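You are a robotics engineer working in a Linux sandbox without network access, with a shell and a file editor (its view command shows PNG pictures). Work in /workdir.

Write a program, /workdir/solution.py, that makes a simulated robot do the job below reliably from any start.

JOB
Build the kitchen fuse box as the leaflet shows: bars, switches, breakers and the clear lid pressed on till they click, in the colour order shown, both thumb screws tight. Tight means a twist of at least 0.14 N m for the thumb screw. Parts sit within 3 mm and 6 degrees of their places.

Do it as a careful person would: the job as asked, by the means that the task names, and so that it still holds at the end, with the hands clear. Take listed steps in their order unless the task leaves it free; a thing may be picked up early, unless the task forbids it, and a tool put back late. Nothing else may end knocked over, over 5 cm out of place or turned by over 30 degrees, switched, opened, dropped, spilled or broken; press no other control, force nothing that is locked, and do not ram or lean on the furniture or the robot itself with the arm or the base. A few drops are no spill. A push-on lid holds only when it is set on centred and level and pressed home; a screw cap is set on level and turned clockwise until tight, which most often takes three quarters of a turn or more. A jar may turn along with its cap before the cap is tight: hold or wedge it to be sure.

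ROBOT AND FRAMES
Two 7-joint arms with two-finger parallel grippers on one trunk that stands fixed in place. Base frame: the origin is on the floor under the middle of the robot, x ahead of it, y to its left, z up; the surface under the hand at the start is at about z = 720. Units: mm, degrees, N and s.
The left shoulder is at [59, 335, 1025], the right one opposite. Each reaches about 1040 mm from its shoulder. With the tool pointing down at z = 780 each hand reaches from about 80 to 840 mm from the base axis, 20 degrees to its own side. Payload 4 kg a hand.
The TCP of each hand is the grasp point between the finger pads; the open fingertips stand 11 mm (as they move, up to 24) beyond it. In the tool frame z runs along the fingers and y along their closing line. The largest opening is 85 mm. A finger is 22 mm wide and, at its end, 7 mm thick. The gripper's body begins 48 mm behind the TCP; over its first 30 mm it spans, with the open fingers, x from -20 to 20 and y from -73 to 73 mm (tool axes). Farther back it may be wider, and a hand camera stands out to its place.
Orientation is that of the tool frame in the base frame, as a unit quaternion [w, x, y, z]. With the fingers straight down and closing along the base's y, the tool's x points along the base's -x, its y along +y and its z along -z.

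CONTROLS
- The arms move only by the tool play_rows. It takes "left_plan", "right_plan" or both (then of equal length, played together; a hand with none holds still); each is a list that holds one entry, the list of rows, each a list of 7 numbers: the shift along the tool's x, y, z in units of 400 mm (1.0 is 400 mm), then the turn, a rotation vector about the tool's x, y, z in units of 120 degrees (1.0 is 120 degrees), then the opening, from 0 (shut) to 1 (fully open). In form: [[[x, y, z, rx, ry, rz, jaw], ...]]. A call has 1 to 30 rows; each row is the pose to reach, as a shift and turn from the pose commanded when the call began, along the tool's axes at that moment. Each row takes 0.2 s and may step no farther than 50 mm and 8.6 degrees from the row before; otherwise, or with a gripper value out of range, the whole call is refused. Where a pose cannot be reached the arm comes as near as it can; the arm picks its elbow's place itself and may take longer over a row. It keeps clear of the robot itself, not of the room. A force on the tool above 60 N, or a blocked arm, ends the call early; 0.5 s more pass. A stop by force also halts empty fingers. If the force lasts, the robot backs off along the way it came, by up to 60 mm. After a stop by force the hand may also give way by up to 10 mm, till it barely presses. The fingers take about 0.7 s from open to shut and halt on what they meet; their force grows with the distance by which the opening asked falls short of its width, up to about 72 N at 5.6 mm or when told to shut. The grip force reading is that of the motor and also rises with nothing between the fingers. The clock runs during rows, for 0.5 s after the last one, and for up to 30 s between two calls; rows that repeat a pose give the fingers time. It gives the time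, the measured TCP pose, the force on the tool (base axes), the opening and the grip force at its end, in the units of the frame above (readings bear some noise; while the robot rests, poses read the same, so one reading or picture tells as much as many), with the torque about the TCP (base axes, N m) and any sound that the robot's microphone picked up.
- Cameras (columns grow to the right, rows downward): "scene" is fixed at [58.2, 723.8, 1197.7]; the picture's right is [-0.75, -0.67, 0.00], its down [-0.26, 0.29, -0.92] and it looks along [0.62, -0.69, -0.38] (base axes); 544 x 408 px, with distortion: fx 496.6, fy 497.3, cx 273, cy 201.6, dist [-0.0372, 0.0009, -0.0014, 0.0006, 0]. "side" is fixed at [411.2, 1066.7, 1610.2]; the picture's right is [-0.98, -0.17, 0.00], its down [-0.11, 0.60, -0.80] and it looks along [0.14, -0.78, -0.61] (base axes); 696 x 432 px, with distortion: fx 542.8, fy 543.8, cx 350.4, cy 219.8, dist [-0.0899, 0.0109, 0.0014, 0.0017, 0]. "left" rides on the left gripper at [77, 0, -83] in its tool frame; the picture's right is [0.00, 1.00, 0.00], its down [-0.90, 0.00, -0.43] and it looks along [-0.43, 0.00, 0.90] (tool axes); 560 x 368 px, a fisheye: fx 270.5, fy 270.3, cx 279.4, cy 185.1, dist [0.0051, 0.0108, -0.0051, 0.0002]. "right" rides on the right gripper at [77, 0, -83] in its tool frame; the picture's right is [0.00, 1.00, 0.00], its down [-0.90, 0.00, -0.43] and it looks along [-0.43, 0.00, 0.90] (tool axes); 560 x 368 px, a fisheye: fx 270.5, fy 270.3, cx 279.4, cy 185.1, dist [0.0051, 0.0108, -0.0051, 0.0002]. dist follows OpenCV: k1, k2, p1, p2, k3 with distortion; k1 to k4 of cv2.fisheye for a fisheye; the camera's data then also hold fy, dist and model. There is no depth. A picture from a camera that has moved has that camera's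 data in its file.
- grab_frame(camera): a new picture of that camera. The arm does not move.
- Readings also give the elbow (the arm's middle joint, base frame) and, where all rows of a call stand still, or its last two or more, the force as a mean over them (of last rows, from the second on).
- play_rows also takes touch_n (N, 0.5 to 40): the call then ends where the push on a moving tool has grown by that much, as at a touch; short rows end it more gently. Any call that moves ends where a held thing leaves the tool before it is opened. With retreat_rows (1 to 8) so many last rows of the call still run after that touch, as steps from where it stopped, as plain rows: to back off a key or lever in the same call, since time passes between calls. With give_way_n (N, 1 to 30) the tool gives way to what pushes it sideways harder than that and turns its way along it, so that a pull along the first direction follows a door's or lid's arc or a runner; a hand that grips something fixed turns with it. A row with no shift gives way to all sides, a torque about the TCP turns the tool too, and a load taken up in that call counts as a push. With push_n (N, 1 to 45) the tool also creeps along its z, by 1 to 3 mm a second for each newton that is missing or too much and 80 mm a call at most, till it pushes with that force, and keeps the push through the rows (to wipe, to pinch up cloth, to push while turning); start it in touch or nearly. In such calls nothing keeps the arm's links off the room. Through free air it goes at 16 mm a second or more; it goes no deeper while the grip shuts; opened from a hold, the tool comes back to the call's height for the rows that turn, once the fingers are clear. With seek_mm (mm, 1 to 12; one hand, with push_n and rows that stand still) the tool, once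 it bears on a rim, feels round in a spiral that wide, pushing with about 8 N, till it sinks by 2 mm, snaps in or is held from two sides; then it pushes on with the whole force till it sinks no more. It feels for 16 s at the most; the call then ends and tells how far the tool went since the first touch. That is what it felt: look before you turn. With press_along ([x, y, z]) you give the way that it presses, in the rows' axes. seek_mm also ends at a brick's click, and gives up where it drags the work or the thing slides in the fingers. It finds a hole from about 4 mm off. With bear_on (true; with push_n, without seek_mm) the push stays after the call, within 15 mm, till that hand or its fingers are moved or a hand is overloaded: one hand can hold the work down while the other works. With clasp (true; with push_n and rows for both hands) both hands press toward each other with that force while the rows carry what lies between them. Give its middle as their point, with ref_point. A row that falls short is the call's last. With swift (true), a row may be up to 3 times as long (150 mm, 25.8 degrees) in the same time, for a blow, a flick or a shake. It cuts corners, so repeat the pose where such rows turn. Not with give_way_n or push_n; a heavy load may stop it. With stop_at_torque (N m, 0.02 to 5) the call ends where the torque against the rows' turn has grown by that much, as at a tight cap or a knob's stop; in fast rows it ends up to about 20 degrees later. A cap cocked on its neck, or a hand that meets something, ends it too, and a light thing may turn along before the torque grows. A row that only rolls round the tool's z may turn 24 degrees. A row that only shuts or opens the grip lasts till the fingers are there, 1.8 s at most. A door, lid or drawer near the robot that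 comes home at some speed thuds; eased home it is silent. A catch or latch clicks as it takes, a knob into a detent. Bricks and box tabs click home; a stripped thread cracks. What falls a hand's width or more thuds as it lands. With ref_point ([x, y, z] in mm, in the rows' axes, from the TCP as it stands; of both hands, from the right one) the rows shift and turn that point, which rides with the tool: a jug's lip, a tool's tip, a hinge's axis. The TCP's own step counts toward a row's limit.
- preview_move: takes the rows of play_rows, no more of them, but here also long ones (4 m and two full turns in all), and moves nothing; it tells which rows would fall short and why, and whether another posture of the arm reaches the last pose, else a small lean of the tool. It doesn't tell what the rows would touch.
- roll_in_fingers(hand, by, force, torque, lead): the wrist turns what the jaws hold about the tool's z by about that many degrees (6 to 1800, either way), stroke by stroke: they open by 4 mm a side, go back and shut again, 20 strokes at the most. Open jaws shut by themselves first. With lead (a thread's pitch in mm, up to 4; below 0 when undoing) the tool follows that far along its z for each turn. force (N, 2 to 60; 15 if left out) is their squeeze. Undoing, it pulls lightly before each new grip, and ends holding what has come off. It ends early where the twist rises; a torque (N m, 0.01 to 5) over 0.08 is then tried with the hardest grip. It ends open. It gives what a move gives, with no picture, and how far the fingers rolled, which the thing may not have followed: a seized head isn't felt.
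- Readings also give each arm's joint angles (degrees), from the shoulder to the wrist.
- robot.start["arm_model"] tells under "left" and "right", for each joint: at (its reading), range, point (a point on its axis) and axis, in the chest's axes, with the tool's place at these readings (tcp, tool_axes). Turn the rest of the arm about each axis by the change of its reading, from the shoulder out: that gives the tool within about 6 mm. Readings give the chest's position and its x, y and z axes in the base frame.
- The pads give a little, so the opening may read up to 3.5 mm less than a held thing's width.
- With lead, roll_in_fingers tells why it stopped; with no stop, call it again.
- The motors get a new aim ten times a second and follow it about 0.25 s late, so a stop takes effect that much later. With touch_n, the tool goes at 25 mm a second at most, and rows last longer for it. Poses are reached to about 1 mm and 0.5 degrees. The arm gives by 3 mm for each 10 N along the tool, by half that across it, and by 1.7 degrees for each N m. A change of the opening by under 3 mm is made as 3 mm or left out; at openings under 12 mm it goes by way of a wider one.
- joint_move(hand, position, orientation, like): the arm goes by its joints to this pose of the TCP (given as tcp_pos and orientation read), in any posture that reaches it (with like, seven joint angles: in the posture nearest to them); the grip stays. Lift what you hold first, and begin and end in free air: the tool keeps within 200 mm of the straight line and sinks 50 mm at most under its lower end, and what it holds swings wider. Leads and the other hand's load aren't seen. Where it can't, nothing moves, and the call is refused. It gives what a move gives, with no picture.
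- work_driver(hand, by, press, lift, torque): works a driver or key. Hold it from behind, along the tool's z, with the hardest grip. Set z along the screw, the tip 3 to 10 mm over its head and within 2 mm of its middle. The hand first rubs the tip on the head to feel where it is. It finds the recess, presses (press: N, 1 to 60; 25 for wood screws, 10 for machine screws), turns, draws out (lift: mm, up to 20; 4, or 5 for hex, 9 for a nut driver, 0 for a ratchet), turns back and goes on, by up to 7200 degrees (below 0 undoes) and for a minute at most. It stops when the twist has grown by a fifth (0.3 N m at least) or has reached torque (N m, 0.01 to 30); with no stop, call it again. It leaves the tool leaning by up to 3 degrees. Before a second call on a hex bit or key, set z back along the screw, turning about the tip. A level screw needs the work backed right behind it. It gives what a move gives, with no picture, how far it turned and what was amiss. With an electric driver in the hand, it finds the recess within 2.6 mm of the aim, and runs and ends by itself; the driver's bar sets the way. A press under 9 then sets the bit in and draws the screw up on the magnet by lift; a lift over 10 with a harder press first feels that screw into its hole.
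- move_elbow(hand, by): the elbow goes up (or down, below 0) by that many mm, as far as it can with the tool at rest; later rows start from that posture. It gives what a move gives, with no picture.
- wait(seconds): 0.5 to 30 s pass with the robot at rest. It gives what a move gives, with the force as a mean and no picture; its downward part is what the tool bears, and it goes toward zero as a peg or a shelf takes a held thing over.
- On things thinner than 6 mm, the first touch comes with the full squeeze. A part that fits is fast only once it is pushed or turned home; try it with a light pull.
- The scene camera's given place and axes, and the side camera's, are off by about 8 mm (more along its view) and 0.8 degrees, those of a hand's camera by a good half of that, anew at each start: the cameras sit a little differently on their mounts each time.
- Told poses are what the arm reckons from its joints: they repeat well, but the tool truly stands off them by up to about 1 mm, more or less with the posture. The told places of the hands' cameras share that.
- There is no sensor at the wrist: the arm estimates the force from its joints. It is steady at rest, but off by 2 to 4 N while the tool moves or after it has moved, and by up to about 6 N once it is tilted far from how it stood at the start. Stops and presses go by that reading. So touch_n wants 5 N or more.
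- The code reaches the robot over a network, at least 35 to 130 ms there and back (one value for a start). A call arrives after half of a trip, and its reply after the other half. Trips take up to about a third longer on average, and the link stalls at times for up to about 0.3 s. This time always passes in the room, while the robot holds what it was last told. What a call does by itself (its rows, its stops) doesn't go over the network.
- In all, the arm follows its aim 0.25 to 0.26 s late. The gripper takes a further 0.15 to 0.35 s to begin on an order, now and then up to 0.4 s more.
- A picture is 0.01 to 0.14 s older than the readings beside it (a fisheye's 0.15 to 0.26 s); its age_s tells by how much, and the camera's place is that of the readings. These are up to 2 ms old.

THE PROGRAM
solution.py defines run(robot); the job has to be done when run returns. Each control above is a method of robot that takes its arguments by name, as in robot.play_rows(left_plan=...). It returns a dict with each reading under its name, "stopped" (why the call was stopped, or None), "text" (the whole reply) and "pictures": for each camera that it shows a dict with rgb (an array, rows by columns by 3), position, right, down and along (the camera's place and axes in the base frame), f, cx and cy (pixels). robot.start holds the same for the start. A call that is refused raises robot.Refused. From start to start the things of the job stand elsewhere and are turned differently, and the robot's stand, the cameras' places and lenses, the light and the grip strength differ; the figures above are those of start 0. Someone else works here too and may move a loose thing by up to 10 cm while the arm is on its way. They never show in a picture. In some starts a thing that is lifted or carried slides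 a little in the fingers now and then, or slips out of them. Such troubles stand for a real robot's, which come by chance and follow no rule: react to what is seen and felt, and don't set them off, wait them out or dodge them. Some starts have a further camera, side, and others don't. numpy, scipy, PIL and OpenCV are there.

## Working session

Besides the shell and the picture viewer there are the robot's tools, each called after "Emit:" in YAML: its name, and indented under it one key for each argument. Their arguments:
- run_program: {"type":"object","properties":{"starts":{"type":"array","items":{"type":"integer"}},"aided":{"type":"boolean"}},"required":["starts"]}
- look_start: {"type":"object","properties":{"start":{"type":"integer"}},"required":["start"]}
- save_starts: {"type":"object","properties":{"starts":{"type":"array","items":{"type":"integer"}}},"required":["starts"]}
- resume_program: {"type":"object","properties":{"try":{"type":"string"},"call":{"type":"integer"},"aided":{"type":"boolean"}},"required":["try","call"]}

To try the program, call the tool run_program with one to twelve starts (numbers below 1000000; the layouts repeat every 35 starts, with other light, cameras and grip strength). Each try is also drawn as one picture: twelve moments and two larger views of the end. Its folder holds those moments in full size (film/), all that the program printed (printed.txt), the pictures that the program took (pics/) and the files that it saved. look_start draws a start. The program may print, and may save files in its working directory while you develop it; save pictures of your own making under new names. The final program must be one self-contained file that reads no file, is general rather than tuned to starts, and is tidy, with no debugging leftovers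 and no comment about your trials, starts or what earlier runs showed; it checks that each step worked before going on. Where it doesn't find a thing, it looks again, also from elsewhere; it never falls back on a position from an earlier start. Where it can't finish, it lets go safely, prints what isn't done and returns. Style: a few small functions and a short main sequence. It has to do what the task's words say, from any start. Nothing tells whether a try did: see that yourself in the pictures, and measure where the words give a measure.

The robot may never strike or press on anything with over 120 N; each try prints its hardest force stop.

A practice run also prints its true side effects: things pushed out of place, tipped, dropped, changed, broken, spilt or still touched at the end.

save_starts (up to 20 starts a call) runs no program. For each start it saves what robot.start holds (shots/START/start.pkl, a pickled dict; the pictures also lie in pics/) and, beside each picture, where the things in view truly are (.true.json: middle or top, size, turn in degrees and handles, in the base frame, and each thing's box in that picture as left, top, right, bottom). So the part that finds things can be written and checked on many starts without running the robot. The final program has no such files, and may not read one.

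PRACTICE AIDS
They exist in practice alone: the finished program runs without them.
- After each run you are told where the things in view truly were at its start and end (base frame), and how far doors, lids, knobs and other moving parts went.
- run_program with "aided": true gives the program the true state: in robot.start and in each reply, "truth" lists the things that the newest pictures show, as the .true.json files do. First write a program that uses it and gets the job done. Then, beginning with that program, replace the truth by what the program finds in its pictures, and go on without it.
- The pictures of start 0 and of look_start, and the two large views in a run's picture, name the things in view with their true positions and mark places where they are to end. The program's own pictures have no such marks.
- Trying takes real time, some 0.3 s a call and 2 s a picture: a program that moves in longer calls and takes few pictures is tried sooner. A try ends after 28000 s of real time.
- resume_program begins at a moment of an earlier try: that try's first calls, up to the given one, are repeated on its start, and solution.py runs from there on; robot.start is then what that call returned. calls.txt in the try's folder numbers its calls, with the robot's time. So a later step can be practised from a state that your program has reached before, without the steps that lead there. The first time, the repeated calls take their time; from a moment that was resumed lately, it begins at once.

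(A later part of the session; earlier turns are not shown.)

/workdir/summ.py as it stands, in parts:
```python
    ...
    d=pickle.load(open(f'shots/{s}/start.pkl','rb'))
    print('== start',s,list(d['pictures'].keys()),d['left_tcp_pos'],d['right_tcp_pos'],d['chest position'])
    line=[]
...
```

View /workdir/v/0_scene.png

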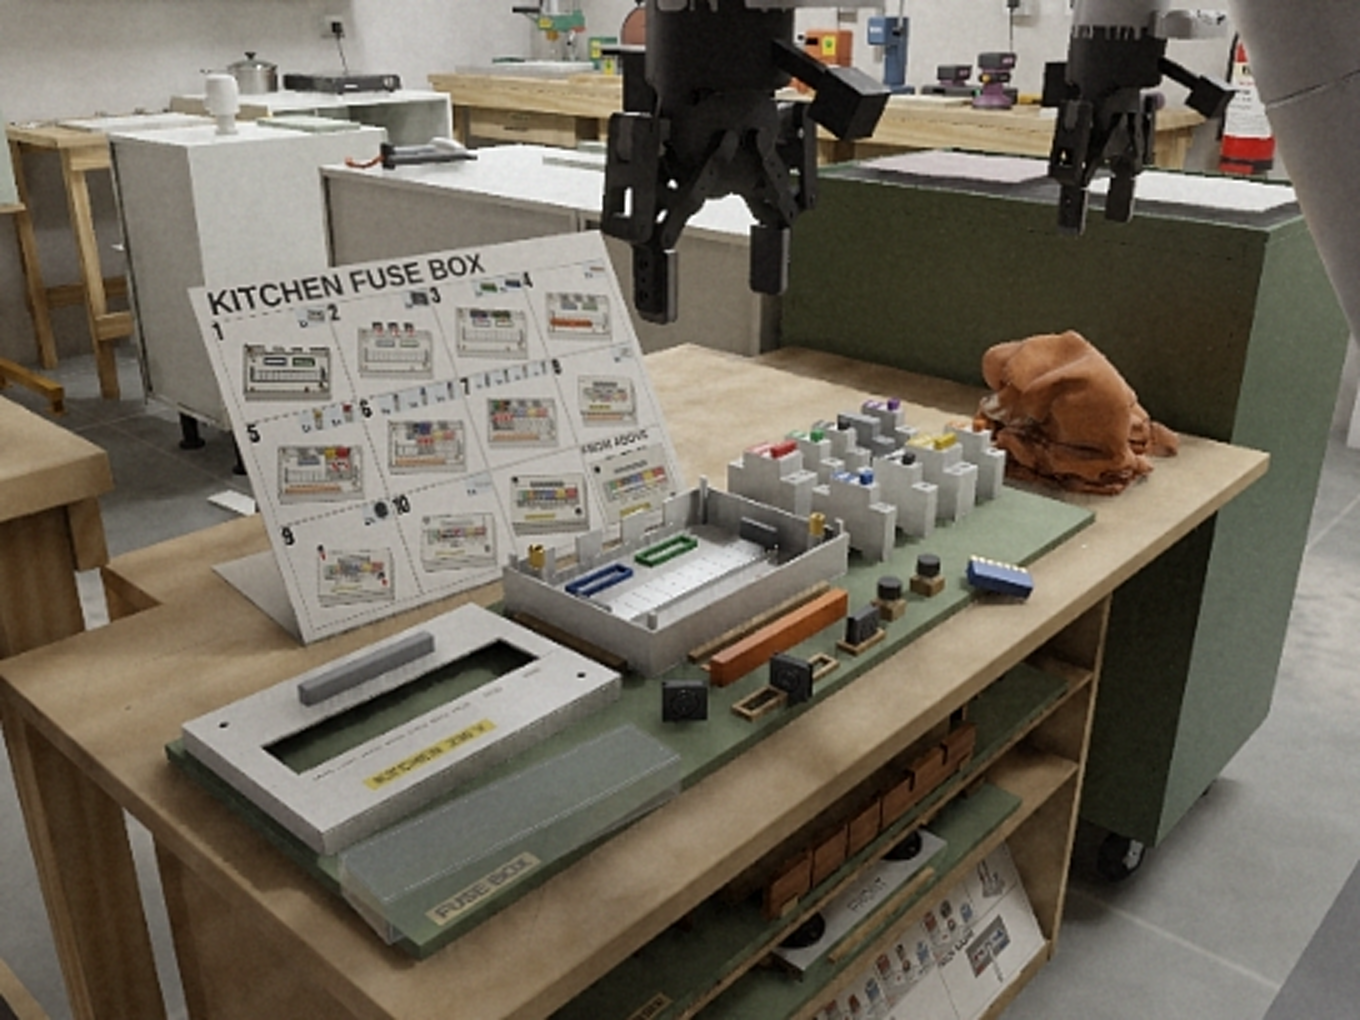

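View /workdir/v/1_side.png

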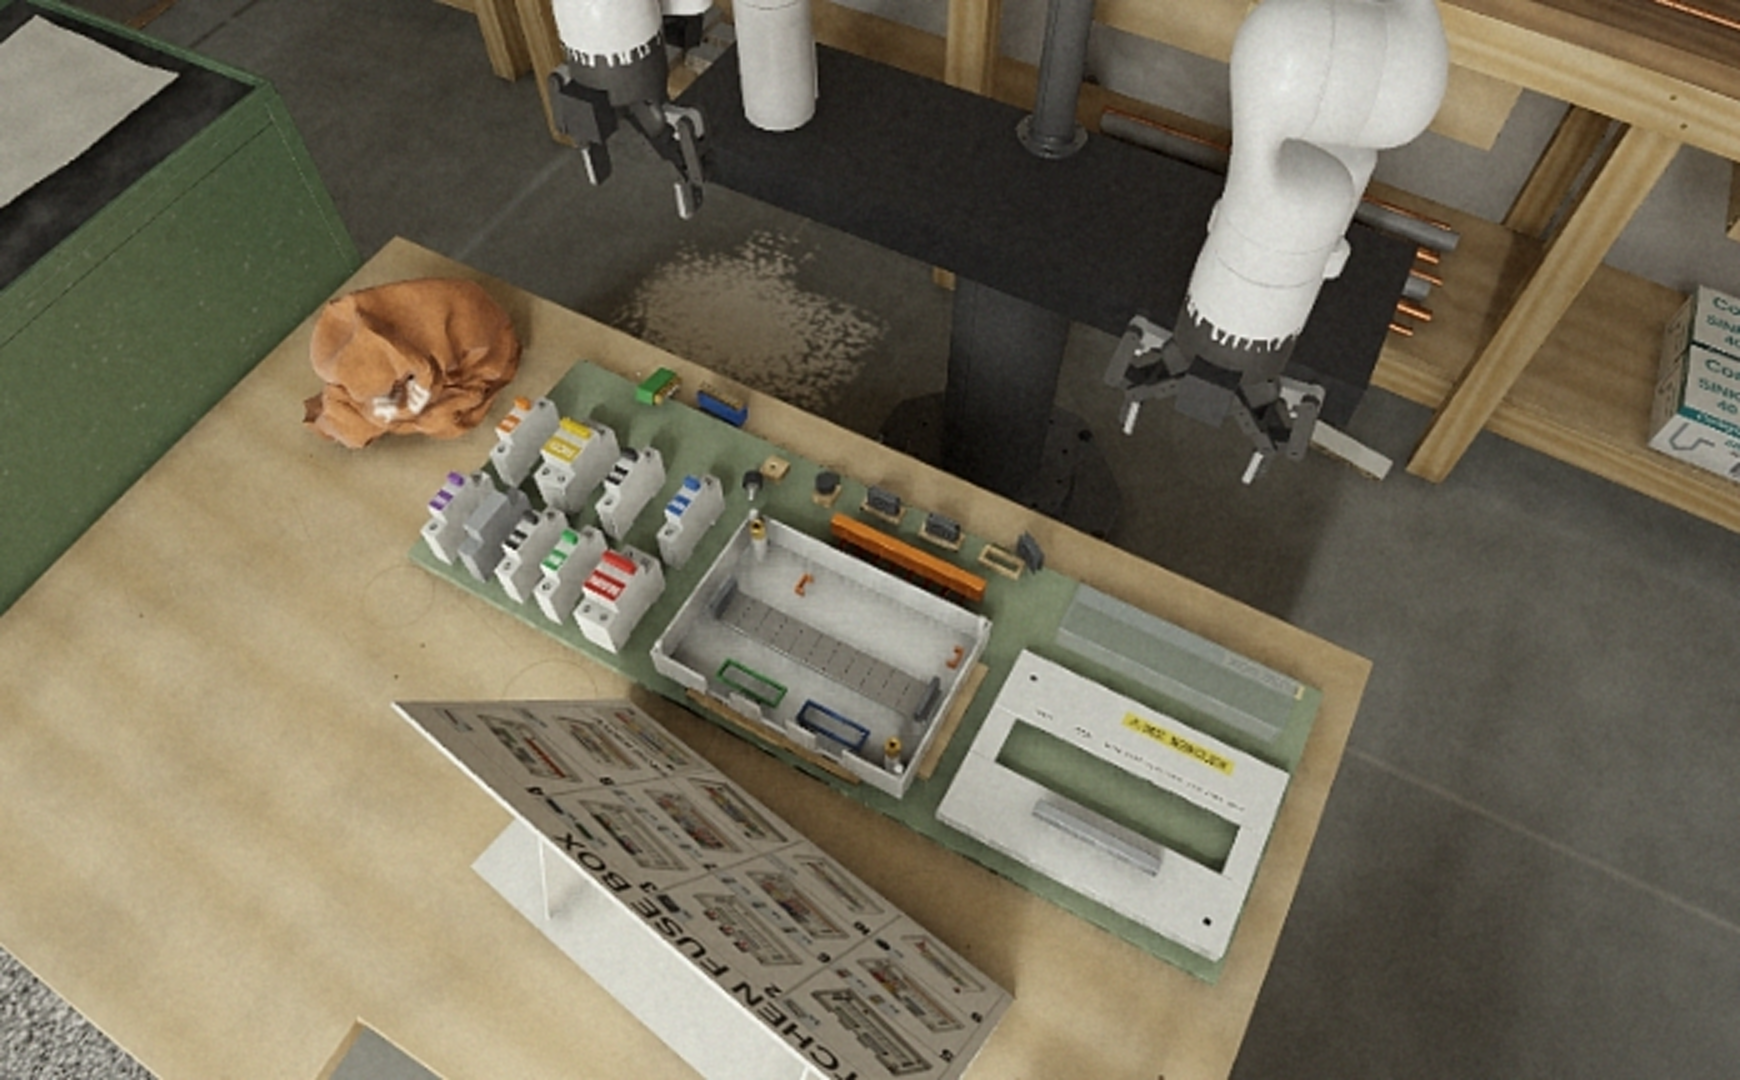

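```bash
cd /workdir; cat > geo.py <<'E'
import numpy as np, cv2, json, pickle
from scipy.spatial.transform import Rotation as Rot
class Cam:
    def __init__(s,p):
        s.rgb=p.get('rgb'); s.pos=np.array(p['position'],float)
        R=np.array([p['right'],p['down'],p['along']],float).T
        u,_,vt=np.linalg.svd(R); s.R=u@vt
        s.f=np.array([p['f'],p.get('fy',p['f'])]); s.c=np.array([p['cx'],p['cy']]); s.d=np.array(p['dist'],float); s.fish=p['model']=='fisheye'
    def project(s,P):
        q=(np.asarray(P,float)-s.pos)@s.R
        if s.fish:
            r=np.hypot(q[...,0],q[...,1])+1e-9; t=np.arctan2(r,q[...,2]); t2=t*t
            k=t*(1+t2*(s.d[0]+t2*(s.d[1]+t2*(s.d[2]+t2*s.d[3]))))/r
            return q[...,:2]*k[...,None]*s.f+s.c
        x=q[...,0]/q[...,2]; y=q[...,1]/q[...,2]; r2=x*x+y*y; k1,k2,p1,p2,k3=s.d
        k=1+r2*(k1+r2*(k2+r2*k3))
        return np.stack([x*k+2*p1*x*y+p2*(r2+2*x*x),y*k+p1*(r2+2*y*y)+2*p2*x*y],-1)*s.f+s.c
    def ray(s,uv):
        m=(np.asarray(uv,float)-s.c)/s.f
        if s.fish:
            td=np.linalg.norm(m,axis=-1)+1e-9; t=td.copy()
            for _ in range(8):
                t2=t*t; t=td/(1+t2*(s.d[0]+t2*(s.d[1]+t2*(s.d[2]+t2*s.d[3]))))
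            q=np.concatenate([m*(np.sin(t)/td)[...,None],np.cos(t)[...,None]],-1)
        else:
            K=np.array([[s.f[0],0,s.c[0]],[0,s.f[1],s.c[1]],[0,0,1]])
            n=cv2.undistortPoints(np.asarray(uv,float).reshape(-1,1,2),K,s.d).reshape(m.shape)
            q=np.concatenate([n,np.ones(n.shape[:-1]+(1,))],-1); q/=np.linalg.norm(q,axis=-1,keepdims=True)
        return q@s.R.T
    def onz(s,uv,z):
        r=s.ray(uv); return s.pos+r*((z-s.pos[2])/r[...,2])[...,None]
def load(path):
    p=json.load(open(path.replace('.png','.json'))); p['rgb']=cv2.imread(path)[...,::-1].copy(); return Cam(p)
def tri(obs):
    A=np.zeros((3,3)); b=np.zeros(3)
    for c,uv in obs:
        r=c.ray(np.array(uv,float)); M=np.eye(3)-np.outer(r,r); A+=M; b+=M@c.pos
    return np.linalg.solve(A,b)
def warp(c,origin,ex,ey,w,h,res):
    u,v=np.meshgrid((np.arange(int(w/res))+.5)*res,(np.arange(int(h/res))+.5)*res)
    P=np.asarray(origin,float)+u[...,None]*np.asarray(ex,float)+v[...,None]*np.asarray(ey,float)
    m=c.project(P).astype(np.float32)
    return cv2.remap(c.rgb,m[...,0],m[...,1],cv2.INTER_CUBIC)
def save(n,im): cv2.imwrite(n,np.ascontiguousarray(im[...,::-1]) if im.ndim==3 else im)
E
python3 -c "
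from geo import *
sc=load('shots/0/pics/000_scene.png'); sd=load('shots/0/pics/000_side.png')
print(tri([(sc,(76,115)),(sd,(121,197))]),tri([(sc,(241,92)),(sd,(218,113))]),sc.onz(np.array([121,257.]),720),sd.onz(np.array([206,304.]),720))
"
python3 - <<'E'
import cv2,numpy as np
ims=[cv2.imread(f'/workdir/shots/{s}/pics/000_scene.png') for s in (2,5,9,10,12,13,18,22,26)]
ims=[cv2.resize(i,(544,408)) for i in ims]
cv2.imwrite('/workdir/v/m.png',np.vstack([np.hstack(ims[i*3:i*3+3]) for i in range(3)]))
E
```

```text
[1053.39688784  235.11243899  964.54950079] [1001.24018369 -198.4687004   956.45341006] [856.21856713 282.82674603 720.        ] [883.16278064 282.30439085 720.        ]
```

View /workdir/v/m.png

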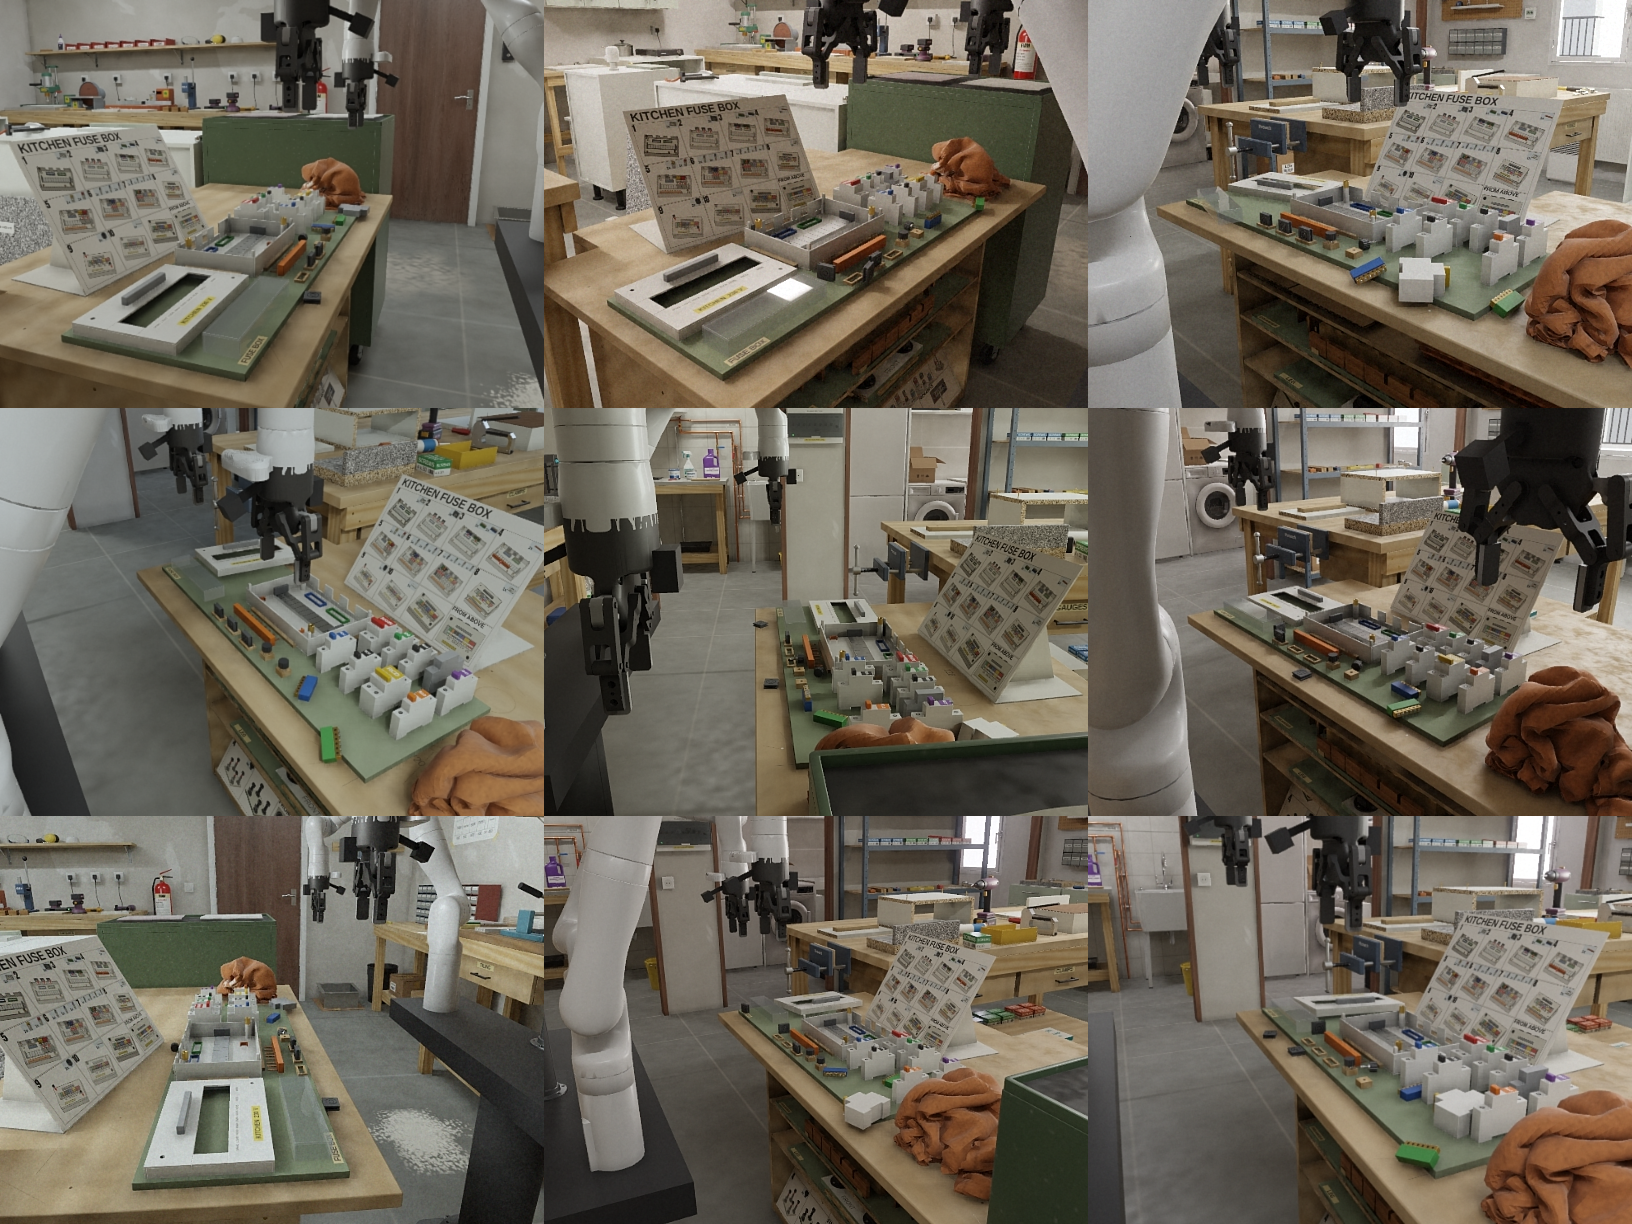

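```bash
cd /workdir; cat > lib0.py <<'E'
import numpy as np, time
from scipy.spatial.transform import Rotation as Rot, Slerp
DOWN=np.diag([-1.,1,-1])
def rz(a): return Rot.from_euler('z',a,degrees=True).as_matrix()
def ry(a): return Rot.from_euler('y',a,degrees=True).as_matrix()
def rx(a): return Rot.from_euler('x',a,degrees=True).as_matrix()
class Arm:
    def __init__(s,robot,side):
        s.robot=robot; s.side=side; s.read(robot.start); s.p=s.mp.copy(); s.R=s.mR.copy(); s.jaw=min(1,s.width/85)
    def read(s,r):
        s.r=r; q=r[s.side+'_orientation']; s.mp=np.array(r[s.side+'_tcp_pos']); s.mR=Rot.from_quat([q[1],q[2],q[3],q[0]]).as_matrix()
        s.width=r[s.side+'_grip_width']; s.force=np.array(r[s.side+'_force'])
    def rows(s,way,step=45,turn=8):
        rows=[]; p0,R0=s.p,s.R
        for p,R,jaw in way:
            rv=Rot.from_matrix(R0.T@R).as_rotvec()
            n=max(1,int(np.ceil(max(np.linalg.norm(p-p0)/step,np.degrees(np.linalg.norm(rv))/turn))))
            for i in range(1,n+1):
                rows.append((p0+(p-p0)*i/n,R0@Rot.from_rotvec(rv*i/n).as_matrix(),jaw))
            p0,R0=p,R
        return rows
    def play(s,rows,**kw):
        for i in range(0,len(rows),30):
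            part=rows[i:i+30]
            plan=[[*(s.R.T@(p-s.p)/400),*(Rot.from_matrix(s.R.T@R).as_rotvec(degrees=True)/120),j] for p,R,j in part]
            r=s.robot.play_rows(**{s.side+'_plan':[[[float(v) for v in row] for row in plan]]},**kw)
            s.read(r); s.jaw=part[-1][2]
            if r['stopped']:
                s.p,s.R=s.mp.copy(),s.mR.copy(); return r
            s.p,s.R=part[-1][:2]
        return r
    def go(s,p=None,R=None,jaw=None,step=45,**kw):
        return s.play(s.rows([(s.p if p is None else np.array(p,float),s.R if R is None else R,s.jaw if jaw is None else jaw)],step),**kw)
    def campose(s,c,Rt): return np.array(c,float)-Rt@np.array([77,0,-83.])
E
cat lib0.py > solution.py; cat >> solution.py <<'E'
def run(robot):
    L=Arm(robot,'left'); Rr=Arm(robot,'right')
    Rt=ry(-32)@DOWN
    t0=time.time()
    r=L.go([600,100,1050],Rt); print(r['text']); print(r.keys(), r['pictures'].keys(), time.time()-t0)
    n=np.array([-0.85,0.1,0.52])
    for k,(y,z) in enumerate([(150,900),(40,900),(-70,900),(-70,820),(40,820),(150,820)]):
        c=np.array([865+(z-720)*0.66+(y-280)*0.12,y,z])+n*170
        r=L.go(L.campose(c,Rt),Rt); print(L.mp-L.p,r['stopped'],time.time()-t0)
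        r=robot.grab_frame(camera='left'); print(r['text'], r['pictures'].keys(),time.time()-t0)
E
```

```text
(no output)
```

Emit:
run_program:
  starts: [0]
  aided: true

```text
start 0: the program ran to its end; ended at 13 s after 13 calls; force stops 0; side effects: none; picture: runs/004_start0/film.png
truly, at the start (base frame, mm): cable grommet middle [535.0, 81.0, 746.0], turned 8.0 degrees; cable grommet middle [570.0, 158.0, 746.0], turned -134.0 degrees; cable grommet middle [540.0, -18.0, 746.0], turned -90.0 degrees; busbar middle [592.0, 30.0, 743.0], turned -90.0 degrees; fuse box cover middle [707.0, 293.0, 749.0], turned -90.0 degrees; blue neutral bar middle [516.0, -193.0, 737.0], turned 44.0 degrees; green earth bar middle [827.0, -308.0, 727.0], turned 100.0 degrees; main switch middle [755.0, -175.0, 770.0], turned -90.0 degrees; earth leakage switch middle [653.0, -300.0, 770.0], turned -90.0 degrees; purple breaker middle [755.0, -365.0, 770.0], turned -90.0 degrees; blue breaker middle [653.0, -165.0, 770.0], turned -90.0 degrees; black breaker middle [755.0, -275.0, 770.0], turned -90.0 degrees; black breaker middle [653.0, -235.0, 770.0], turned -90.0 degrees; orange breaker middle [653.0, -365.0, 770.0], turned -90.0 degrees; green breaker middle [755.0, -230.0, 770.0], turned -90.0 degrees; blank module middle [755.0, -320.0, 765.0], turned -90.0 degrees
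truly, at the end (base frame, mm): cable grommet middle [535.0, 81.0, 746.0], turned 8.0 degrees; cable grommet middle [570.0, 158.0, 746.0], turned -134.0 degrees; cable grommet middle [540.0, -18.0, 746.0], turned -90.0 degrees; busbar middle [592.0, 30.0, 743.0], turned -90.0 degrees; fuse box cover middle [707.0, 293.0, 749.0], turned -90.0 degrees; blue neutral bar middle [516.0, -193.0, 737.0], turned 44.0 degrees; green earth bar middle [827.0, -308.0, 727.0], turned 100.0 degrees; main switch middle [755.0, -175.0, 770.0], turned -90.0 degrees; earth leakage switch middle [653.0, -300.0, 770.0], turned -90.0 degrees; purple breaker middle [755.0, -365.0, 770.0], turned -90.0 degrees; blue breaker middle [653.0, -165.0, 770.0], turned -90.0 degrees; black breaker middle [755.0, -275.0, 770.0], turned -90.0 degrees; black breaker middle [653.0, -235.0, 770.0], turned -90.0 degrees; orange breaker middle [653.0, -365.0, 770.0], turned -90.0 degrees; green breaker middle [755.0, -230.0, 770.0], turned -90.0 degrees; blank module middle [755.0, -320.0, 765.0], turned -90.0 degrees
t: 1.6
left_tcp_pos: [599.6, 100.8, 1050.5]
left_orientation: [0.275, 0.0, 0.962, 0.0]
left_force: [0.0, -1.7, 0.8]
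left_ft_torque: [0.37, 0.14, -0.08]
left_grip_width: 85.2
left_grasp_force: 0.0
left_joint angles: [6.8, 24.3, -35.9, 88.6, 43.1, 51.7, 121.2]
left_elbow: [229.2, 316.0, 1409.9]
right_tcp_pos: [513.3, -292.9, 1038.4]
right_orientation: [0.0, 0.001, 1.0, 0.0]
right_force: [0.1, -0.2, 0.0]
right_ft_torque: [0.03, -0.01, 0.0]
right_grip_width: 85.2
right_grasp_force: 0.0
right_joint angles: [-31.5, 32.8, -62.2, 80.9, 28.9, 83.3, 149.9]
right_elbow: [245.9, -453.8, 1382.1]
left joints allow a turn about the tool's z of: [60.0, -360.0]
chest position: [0.0, 0.0, 1024.9]
chest axes: [[1.0, 0.0, 0.0], [0.0, 1.0, -0.0001], [0.0, 0.0001, 1.0]]
dict_keys(['stopped', 'text', 't', 'left_tcp_pos', 'left_orientation', 'left_force', 'left_ft_torque', 'left_grip_width', 'left_grasp_force', 'left_joint angles', 'left_elbow', 'right_tcp_pos', 'right_orientation', 'right_force', 'right_ft_torque', 'right_grip_width', 'right_grasp_force', 'right_joint angles', 'right_elbow', "left joints allow a turn about the tool's z of", 'chest position', 'chest axes', 'truth', 'pictures']) dict_keys([]) 1.5647180080413818
[-20.98300234  -3.           4.78420864] None 4.814025163650513
taken dict_keys(['left']) 5.856837034225464
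[-11.88300234  82.7          4.78420864] None 7.411368131637573
taken dict_keys(['left']) 8.469716787338257
[ -3.48300234 169.5          3.68420864] None 9.59392499923706
taken dict_keys(['left']) 10.44367003440857
[ -2.58300234 168.           2.78420864] None 12.61420726776123
taken dict_keys(['left']) 13.387239217758179
[ -1.78300234 166.9          3.68420864] None 15.001366138458252
taken dict_keys(['left']) 15.991553544998169
[ -1.68300234 168.4          2.58420864] None 17.29933524131775
taken dict_keys(['left']) 18.021174669265747
```

```bash
cd /workdir; ls runs/004_start0 runs/004_start0/*/ | head -70; cut -c1-300 runs/004_start0/calls.txt; cat runs/004_start0/pics/*left.json
```

```text
runs/004_start0:
calls.txt
film
film.png
pics
printed.txt
solution.py

runs/004_start0/film/:
00_0s.png
01_0s.png
02_6s.png
03_6s.png
04_6s.png
05_6s.png
06_12s.png
07_12s.png
08_12s.png
09_12s.png
10_13s.png
11_13s.png

runs/004_start0/pics/:
000_left.json
000_left.png
000_right.json
000_right.png
000_scene.json
000_scene.png
000_side.json
000_side.png
003_left.json
003_left.png
006_left.json
006_left.png
008_left.json
008_left.png
010_left.json
010_left.png
013_left.json
013_left.png
015_left.json
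015_left.png
1 1.6 s play_rows
2 4.5 s play_rows
3 4.6 s grab_frame
4 6.2 s play_rows
5 6.3 s grab_frame
6 7.3 s play_rows
7 7.3 s grab_frame
8 9.7 s play_rows
9 9.7 s grab_frame
10 11.6 s play_rows
11 11.7 s grab_frame
12 13.0 s play_rows
13 13.0 s grab_frame
{"position": [423.6, 215.5, 1141.2], "right": [-0.0006, 1.0, 0.0003], "down": [0.9021, 0.0004, 0.4315], "along": [0.4315, 0.0005, -0.9021], "f": 270.5, "cx": 279.4, "cy": 185.1, "fy": 270.3, "dist": [0.0051, 0.0108, -0.0051, 0.0002], "model": "fisheye", "age_s": 0.171}{"position": [803.3, 164.3, 991.8], "right": [0.0018, 1.0, -0.0027], "down": [0.5352, 0.0013, 0.8448], "along": [0.8448, -0.003, -0.5352], "f": 270.5, "cx": 279.4, "cy": 185.1, "fy": 270.3, "dist": [0.0051, 0.0108, -0.0051, 0.0002], "model": "fisheye", "age_s": 0.179}{"position": [799.3, 140.3, 990.7], "right": [0.0001, 1.0, 0.0003], "down": [0.5278, -0.0003, 0.8494], "along": [0.8494, 0.0001, -0.5278], "f": 270.5, "cx": 279.4, "cy": 185.1, "fy": 270.3, "dist": [0.0051, 0.0108, -0.0051, 0.0002], "model": "fisheye", "age_s": 0.176}{"position": [794.0, 117.0, 989.5], "right": [-0.0, 1.0, -0.0029], "down": [0.5243, 0.0025, 0.8516], "along": [0.8516, -0.0015, -0.5243], "f": 270.5, "cx": 279.4, "cy": 185.1, "fy": 270.3, "dist": [0.0051, 0.0108, -0.0051, 0.0002], "model": "fisheye", "age_s": 0.189}{"position": [742.7, 115.6, 908.9], "right": [0.0005, 1.0, -0.0027], "down": [0.5246, 0.002, 0.8513], "along": [0.8513, -0.0018, -0.5246], "f": 270.5, "cx": 279.4, "cy": 185.1, "fy": 270.3, "dist": [0.0051, 0.0108, -0.0051, 0.0002], "model": "fisheye", "age_s": 0.201}{"position": [756.2, 224.2, 909.6], "right": [0.0009, 1.0, -0.0027], "down": [0.5246, 0.0018, 0.8513], "along": [0.8513, -0.0022, -0.5246], "f": 270.5, "cx": 279.4, "cy": 185.1, "fy": 270.3, "dist": [0.0051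, 0.0108, -0.0051, 0.0002], "model": "fisheye", "age_s": 0.178}{"position": [769.9, 335.9, 908.5], "right": [0.0004, 1.0, -0.0037], "down": [0.5254, 0.0029, 0.8509], "along": [0.8509, -0.0023, -0.5253], "f": 270.5, "cx": 279.4, "cy": 185.1, "fy": 270.3, "dist": [0.0051, 0.0108, -0.0051, 0.0002], "model": "fisheye", "age_s": 0.19}
```

View /workdir/runs/004_start0/film.png

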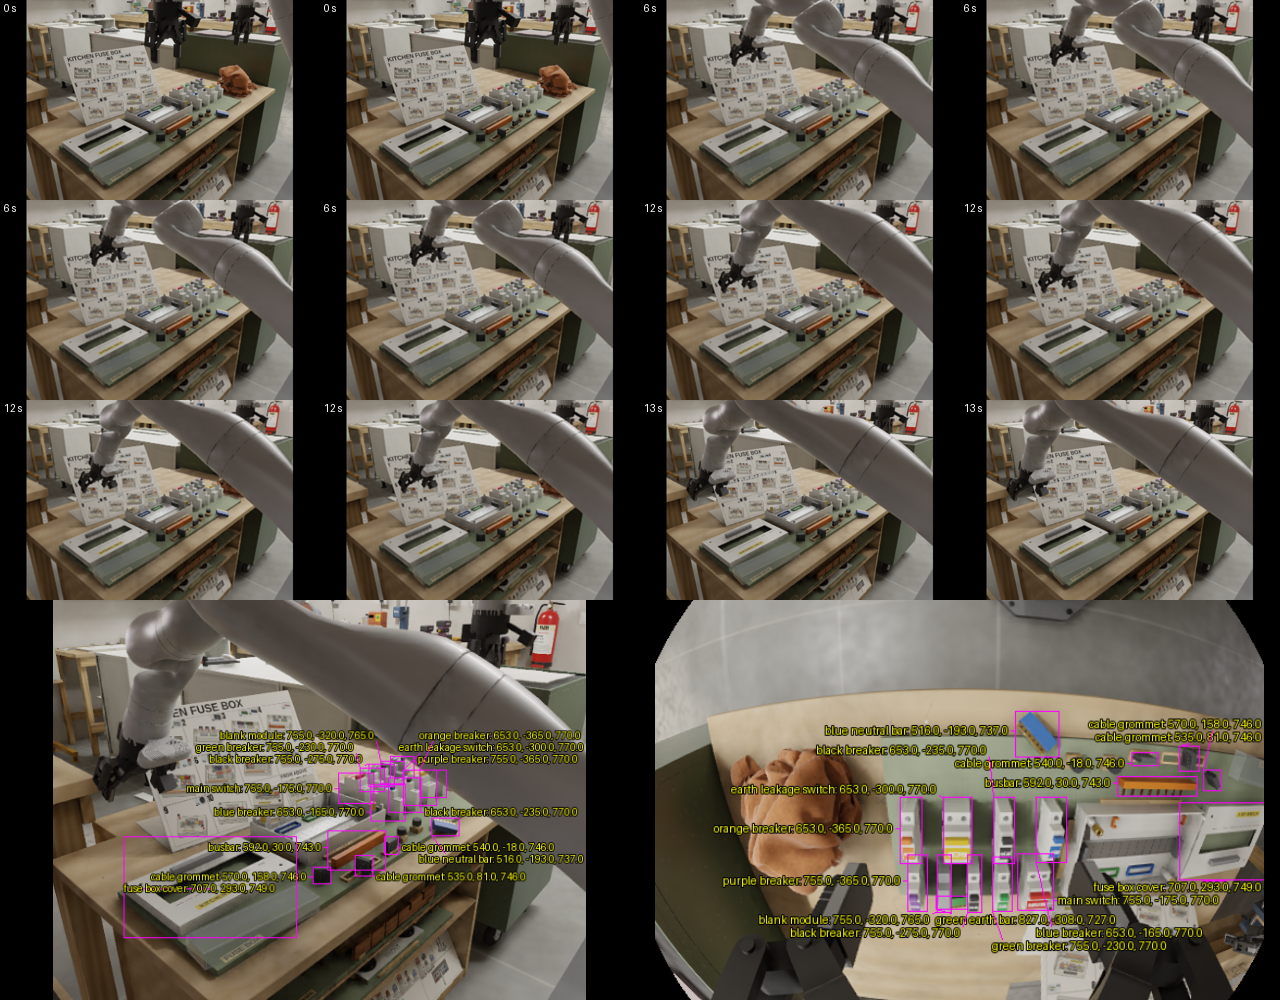

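```bash
cd /workdir; python3 -c "
import cv2,numpy as np
a=[cv2.resize(cv2.imread(f'runs/004_start0/pics/{n:03d}_left.png')[::-1,::-1],None,fx=2.6,fy=2.6,interpolation=cv2.INTER_CUBIC) for n in (8,10)]
cv2.imwrite('v/a.png',np.vstack(a))
"
```

```text
(no output)
```

View /workdir/v/a.png

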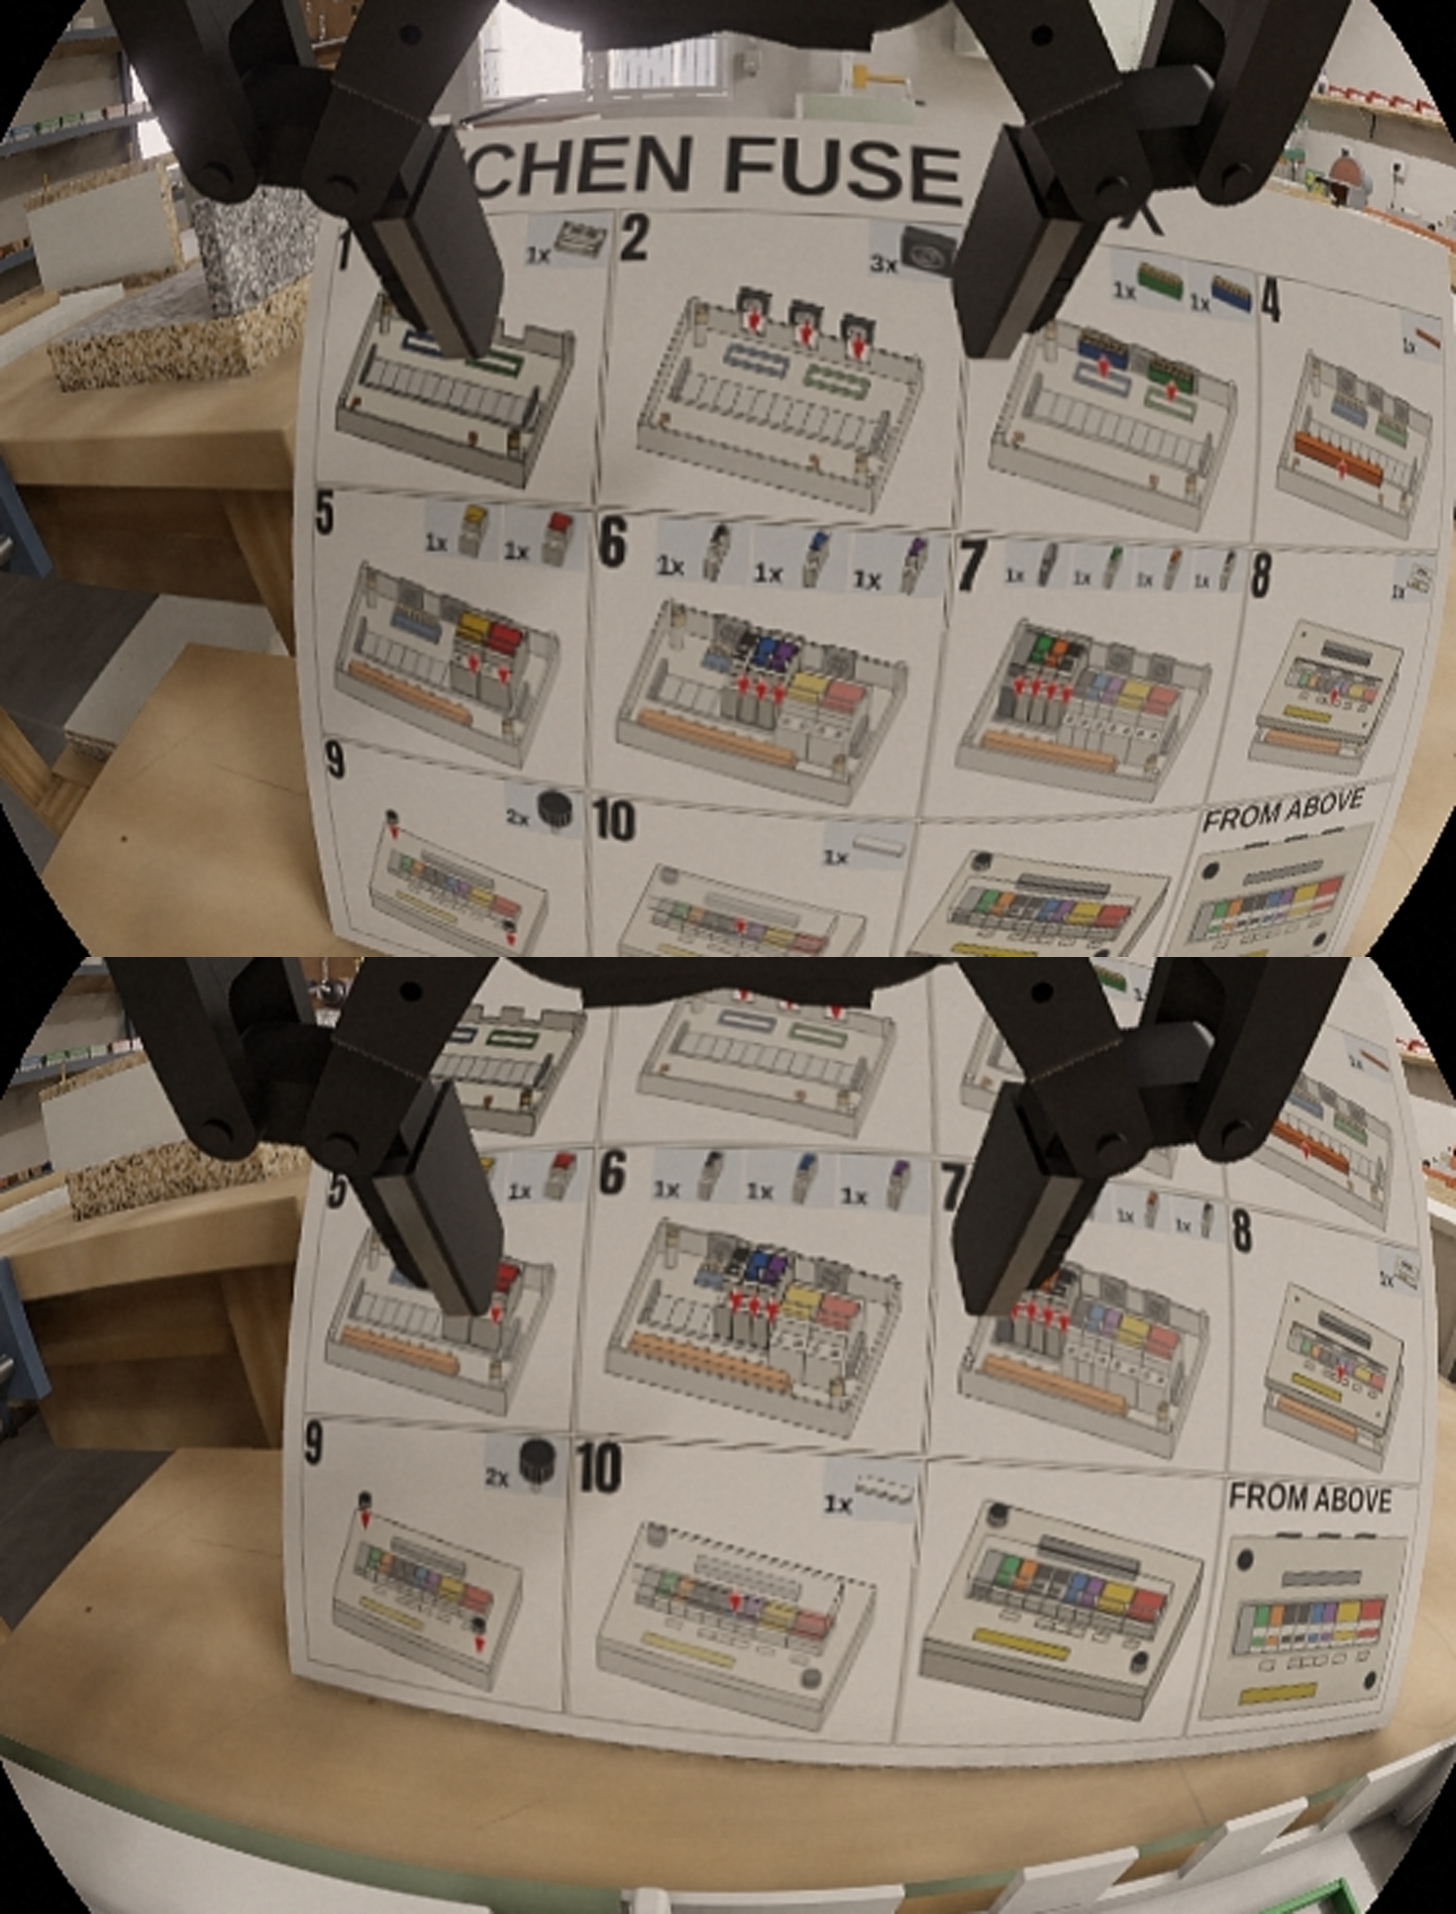

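```bash
cd /workdir; python3 - <<'E'
s=open('lib0.py').read()
s=s.replace("            s.p,s.R=part[-1][:2]\n","            s.p,s.R=part[-1][:2]\n            if np.linalg.norm(s.p-s.mp)>4 and not kw:\n                print('SHORT',s.side,s.p.round(),(s.mp-s.p).round(1),[l for l in r['text'].split('\\n') if ':' not in l[:24]]); s.p,s.R=s.mp.copy(),s.mR.copy()\n")
s+='''
UP=np.diag([1.,-1,-1])
def ori(yaw=0,tilt=0,tdir=0):
    """camera on far side at yaw 0; tilt leans the fingers toward azimuth tdir"""
    return rz(tdir)@ry(-tilt)@rz(-tdir)@rz(yaw)@UP
AL=np.array([-0.4315,0,0.9021])
def lookpose(target,dist,Rt):
    return np.array(target,float)-Rt@AL*dist-Rt@np.array([77,0,-83.])
def wrist(side,p,R): return np.linalg.norm(p-309.5*R[:,2]-np.array([60,330 if side=='left' else -330,1025]))
def tofar(A,p,Rt):
    q=Rot.from_matrix(Rt).as_quat(); sg=1
    r=A.robot.joint_move(hand=A.side,position=list(map(float,p)),orientation=[q[3],q[0],q[1],q[2]],like=[0,30,0,80,0,70,0])
    A.read(r); A.p,A.R=A.mp.copy(),A.mR.copy(); return r
'''
open('lib0.py','w').write(s)
E
cat lib0.py > solution.py; cat >> solution.py <<'E'
def run(robot):
    L=Arm(robot,'left'); Rr=Arm(robot,'right')
    r=tofar(L,[550,330,1030],ori(0,20)); print(r['text'])
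    r=tofar(Rr,[550,-400,1030],ori(0,20)); print(r['text'])
    n=[0]
    def shot(A,t,d,yaw,tilt,tdir=None):
        Rt=ori(yaw,tilt,yaw if tdir is None else tdir); p=lookpose(t,d,Rt)
        if wrist(A.side,p,Rt)>728: print('skip',t,wrist(A.side,p,Rt)); return
        A.go(np.array([A.p[0],A.p[1],max(A.p[2],880)])) if np.linalg.norm(p-A.p)>60 and A.p[2]<870 else None
        A.go([p[0],p[1],max(p[2],880)],Rt); A.go(p,Rt)
        r=robot.grab_frame(camera=A.side); n[0]+=1
        print(n[0],A.side,t,yaw,tilt,p.round(),round(wrist(A.side,p,Rt)),A.r[A.side+'_joint angles'],(A.mp-p).round(1))
    shot(L,[707,30,740],300,0,25.5)
    shot(L,[707,30,740],200,0,25.5)
    shot(L,[750,90,740],190,0,25.5)
    shot(L,[750,-10,740],190,0,25.5)
    shot(L,[660,90,740],190,0,25.5)
    shot(L,[660,-30,740],190,0,25.5)
    shot(L,[770,30,750],170,0,60)
    shot(L,[720,100,750],190,0,60)
    shot(L,[660,60,740],200,0,0)
    shot(L,[707,20,740],200,-90,60)
    shot(L,[707,293,760],260,0,25.5)
    shot(L,[740,293,760],160,0,55)
    shot(L,[570,293,750],200,0,25.5)
    shot(L,[570,293,750],160,0,65)
    shot(L,[570,350,750],170,-90,65)
    shot(L,[560,130,750],145,0,25.5)
    shot(L,[560,130,750],140,0,65)
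    shot(L,[570,30,750],150,0,25.5)
    shot(L,[570,30,750],150,0,-10)
    shot(L,[570,0,750],150,0,70)
    shot(L,[545,-90,750],150,0,25.5)
    shot(L,[545,-90,750],140,0,70)
    L.go([L.p[0],L.p[1],950]); L.go([500,400,1000],ori(0,10))
    shot(Rr,[707,-265,780],260,0,25.5)
    shot(Rr,[653,-265,800],160,0,25.5)
    shot(Rr,[755,-230,800],160,0,25.5)
    shot(Rr,[755,-320,800],160,0,25.5)
    shot(Rr,[640,-265,780],160,0,70)
    shot(Rr,[653,-365,780],160,90,75)
    shot(Rr,[755,-365,780],160,90,70,60)
    shot(Rr,[516,-193,740],150,0,25.5)
    shot(Rr,[516,-193,740],130,0,70)
    shot(Rr,[827,-308,730],220,0,25.5)
    shot(Rr,[707,-50,740],190,0,25.5)
    shot(Rr,[707,-30,740],220,60,50)
E
```

```text
(no output)
```

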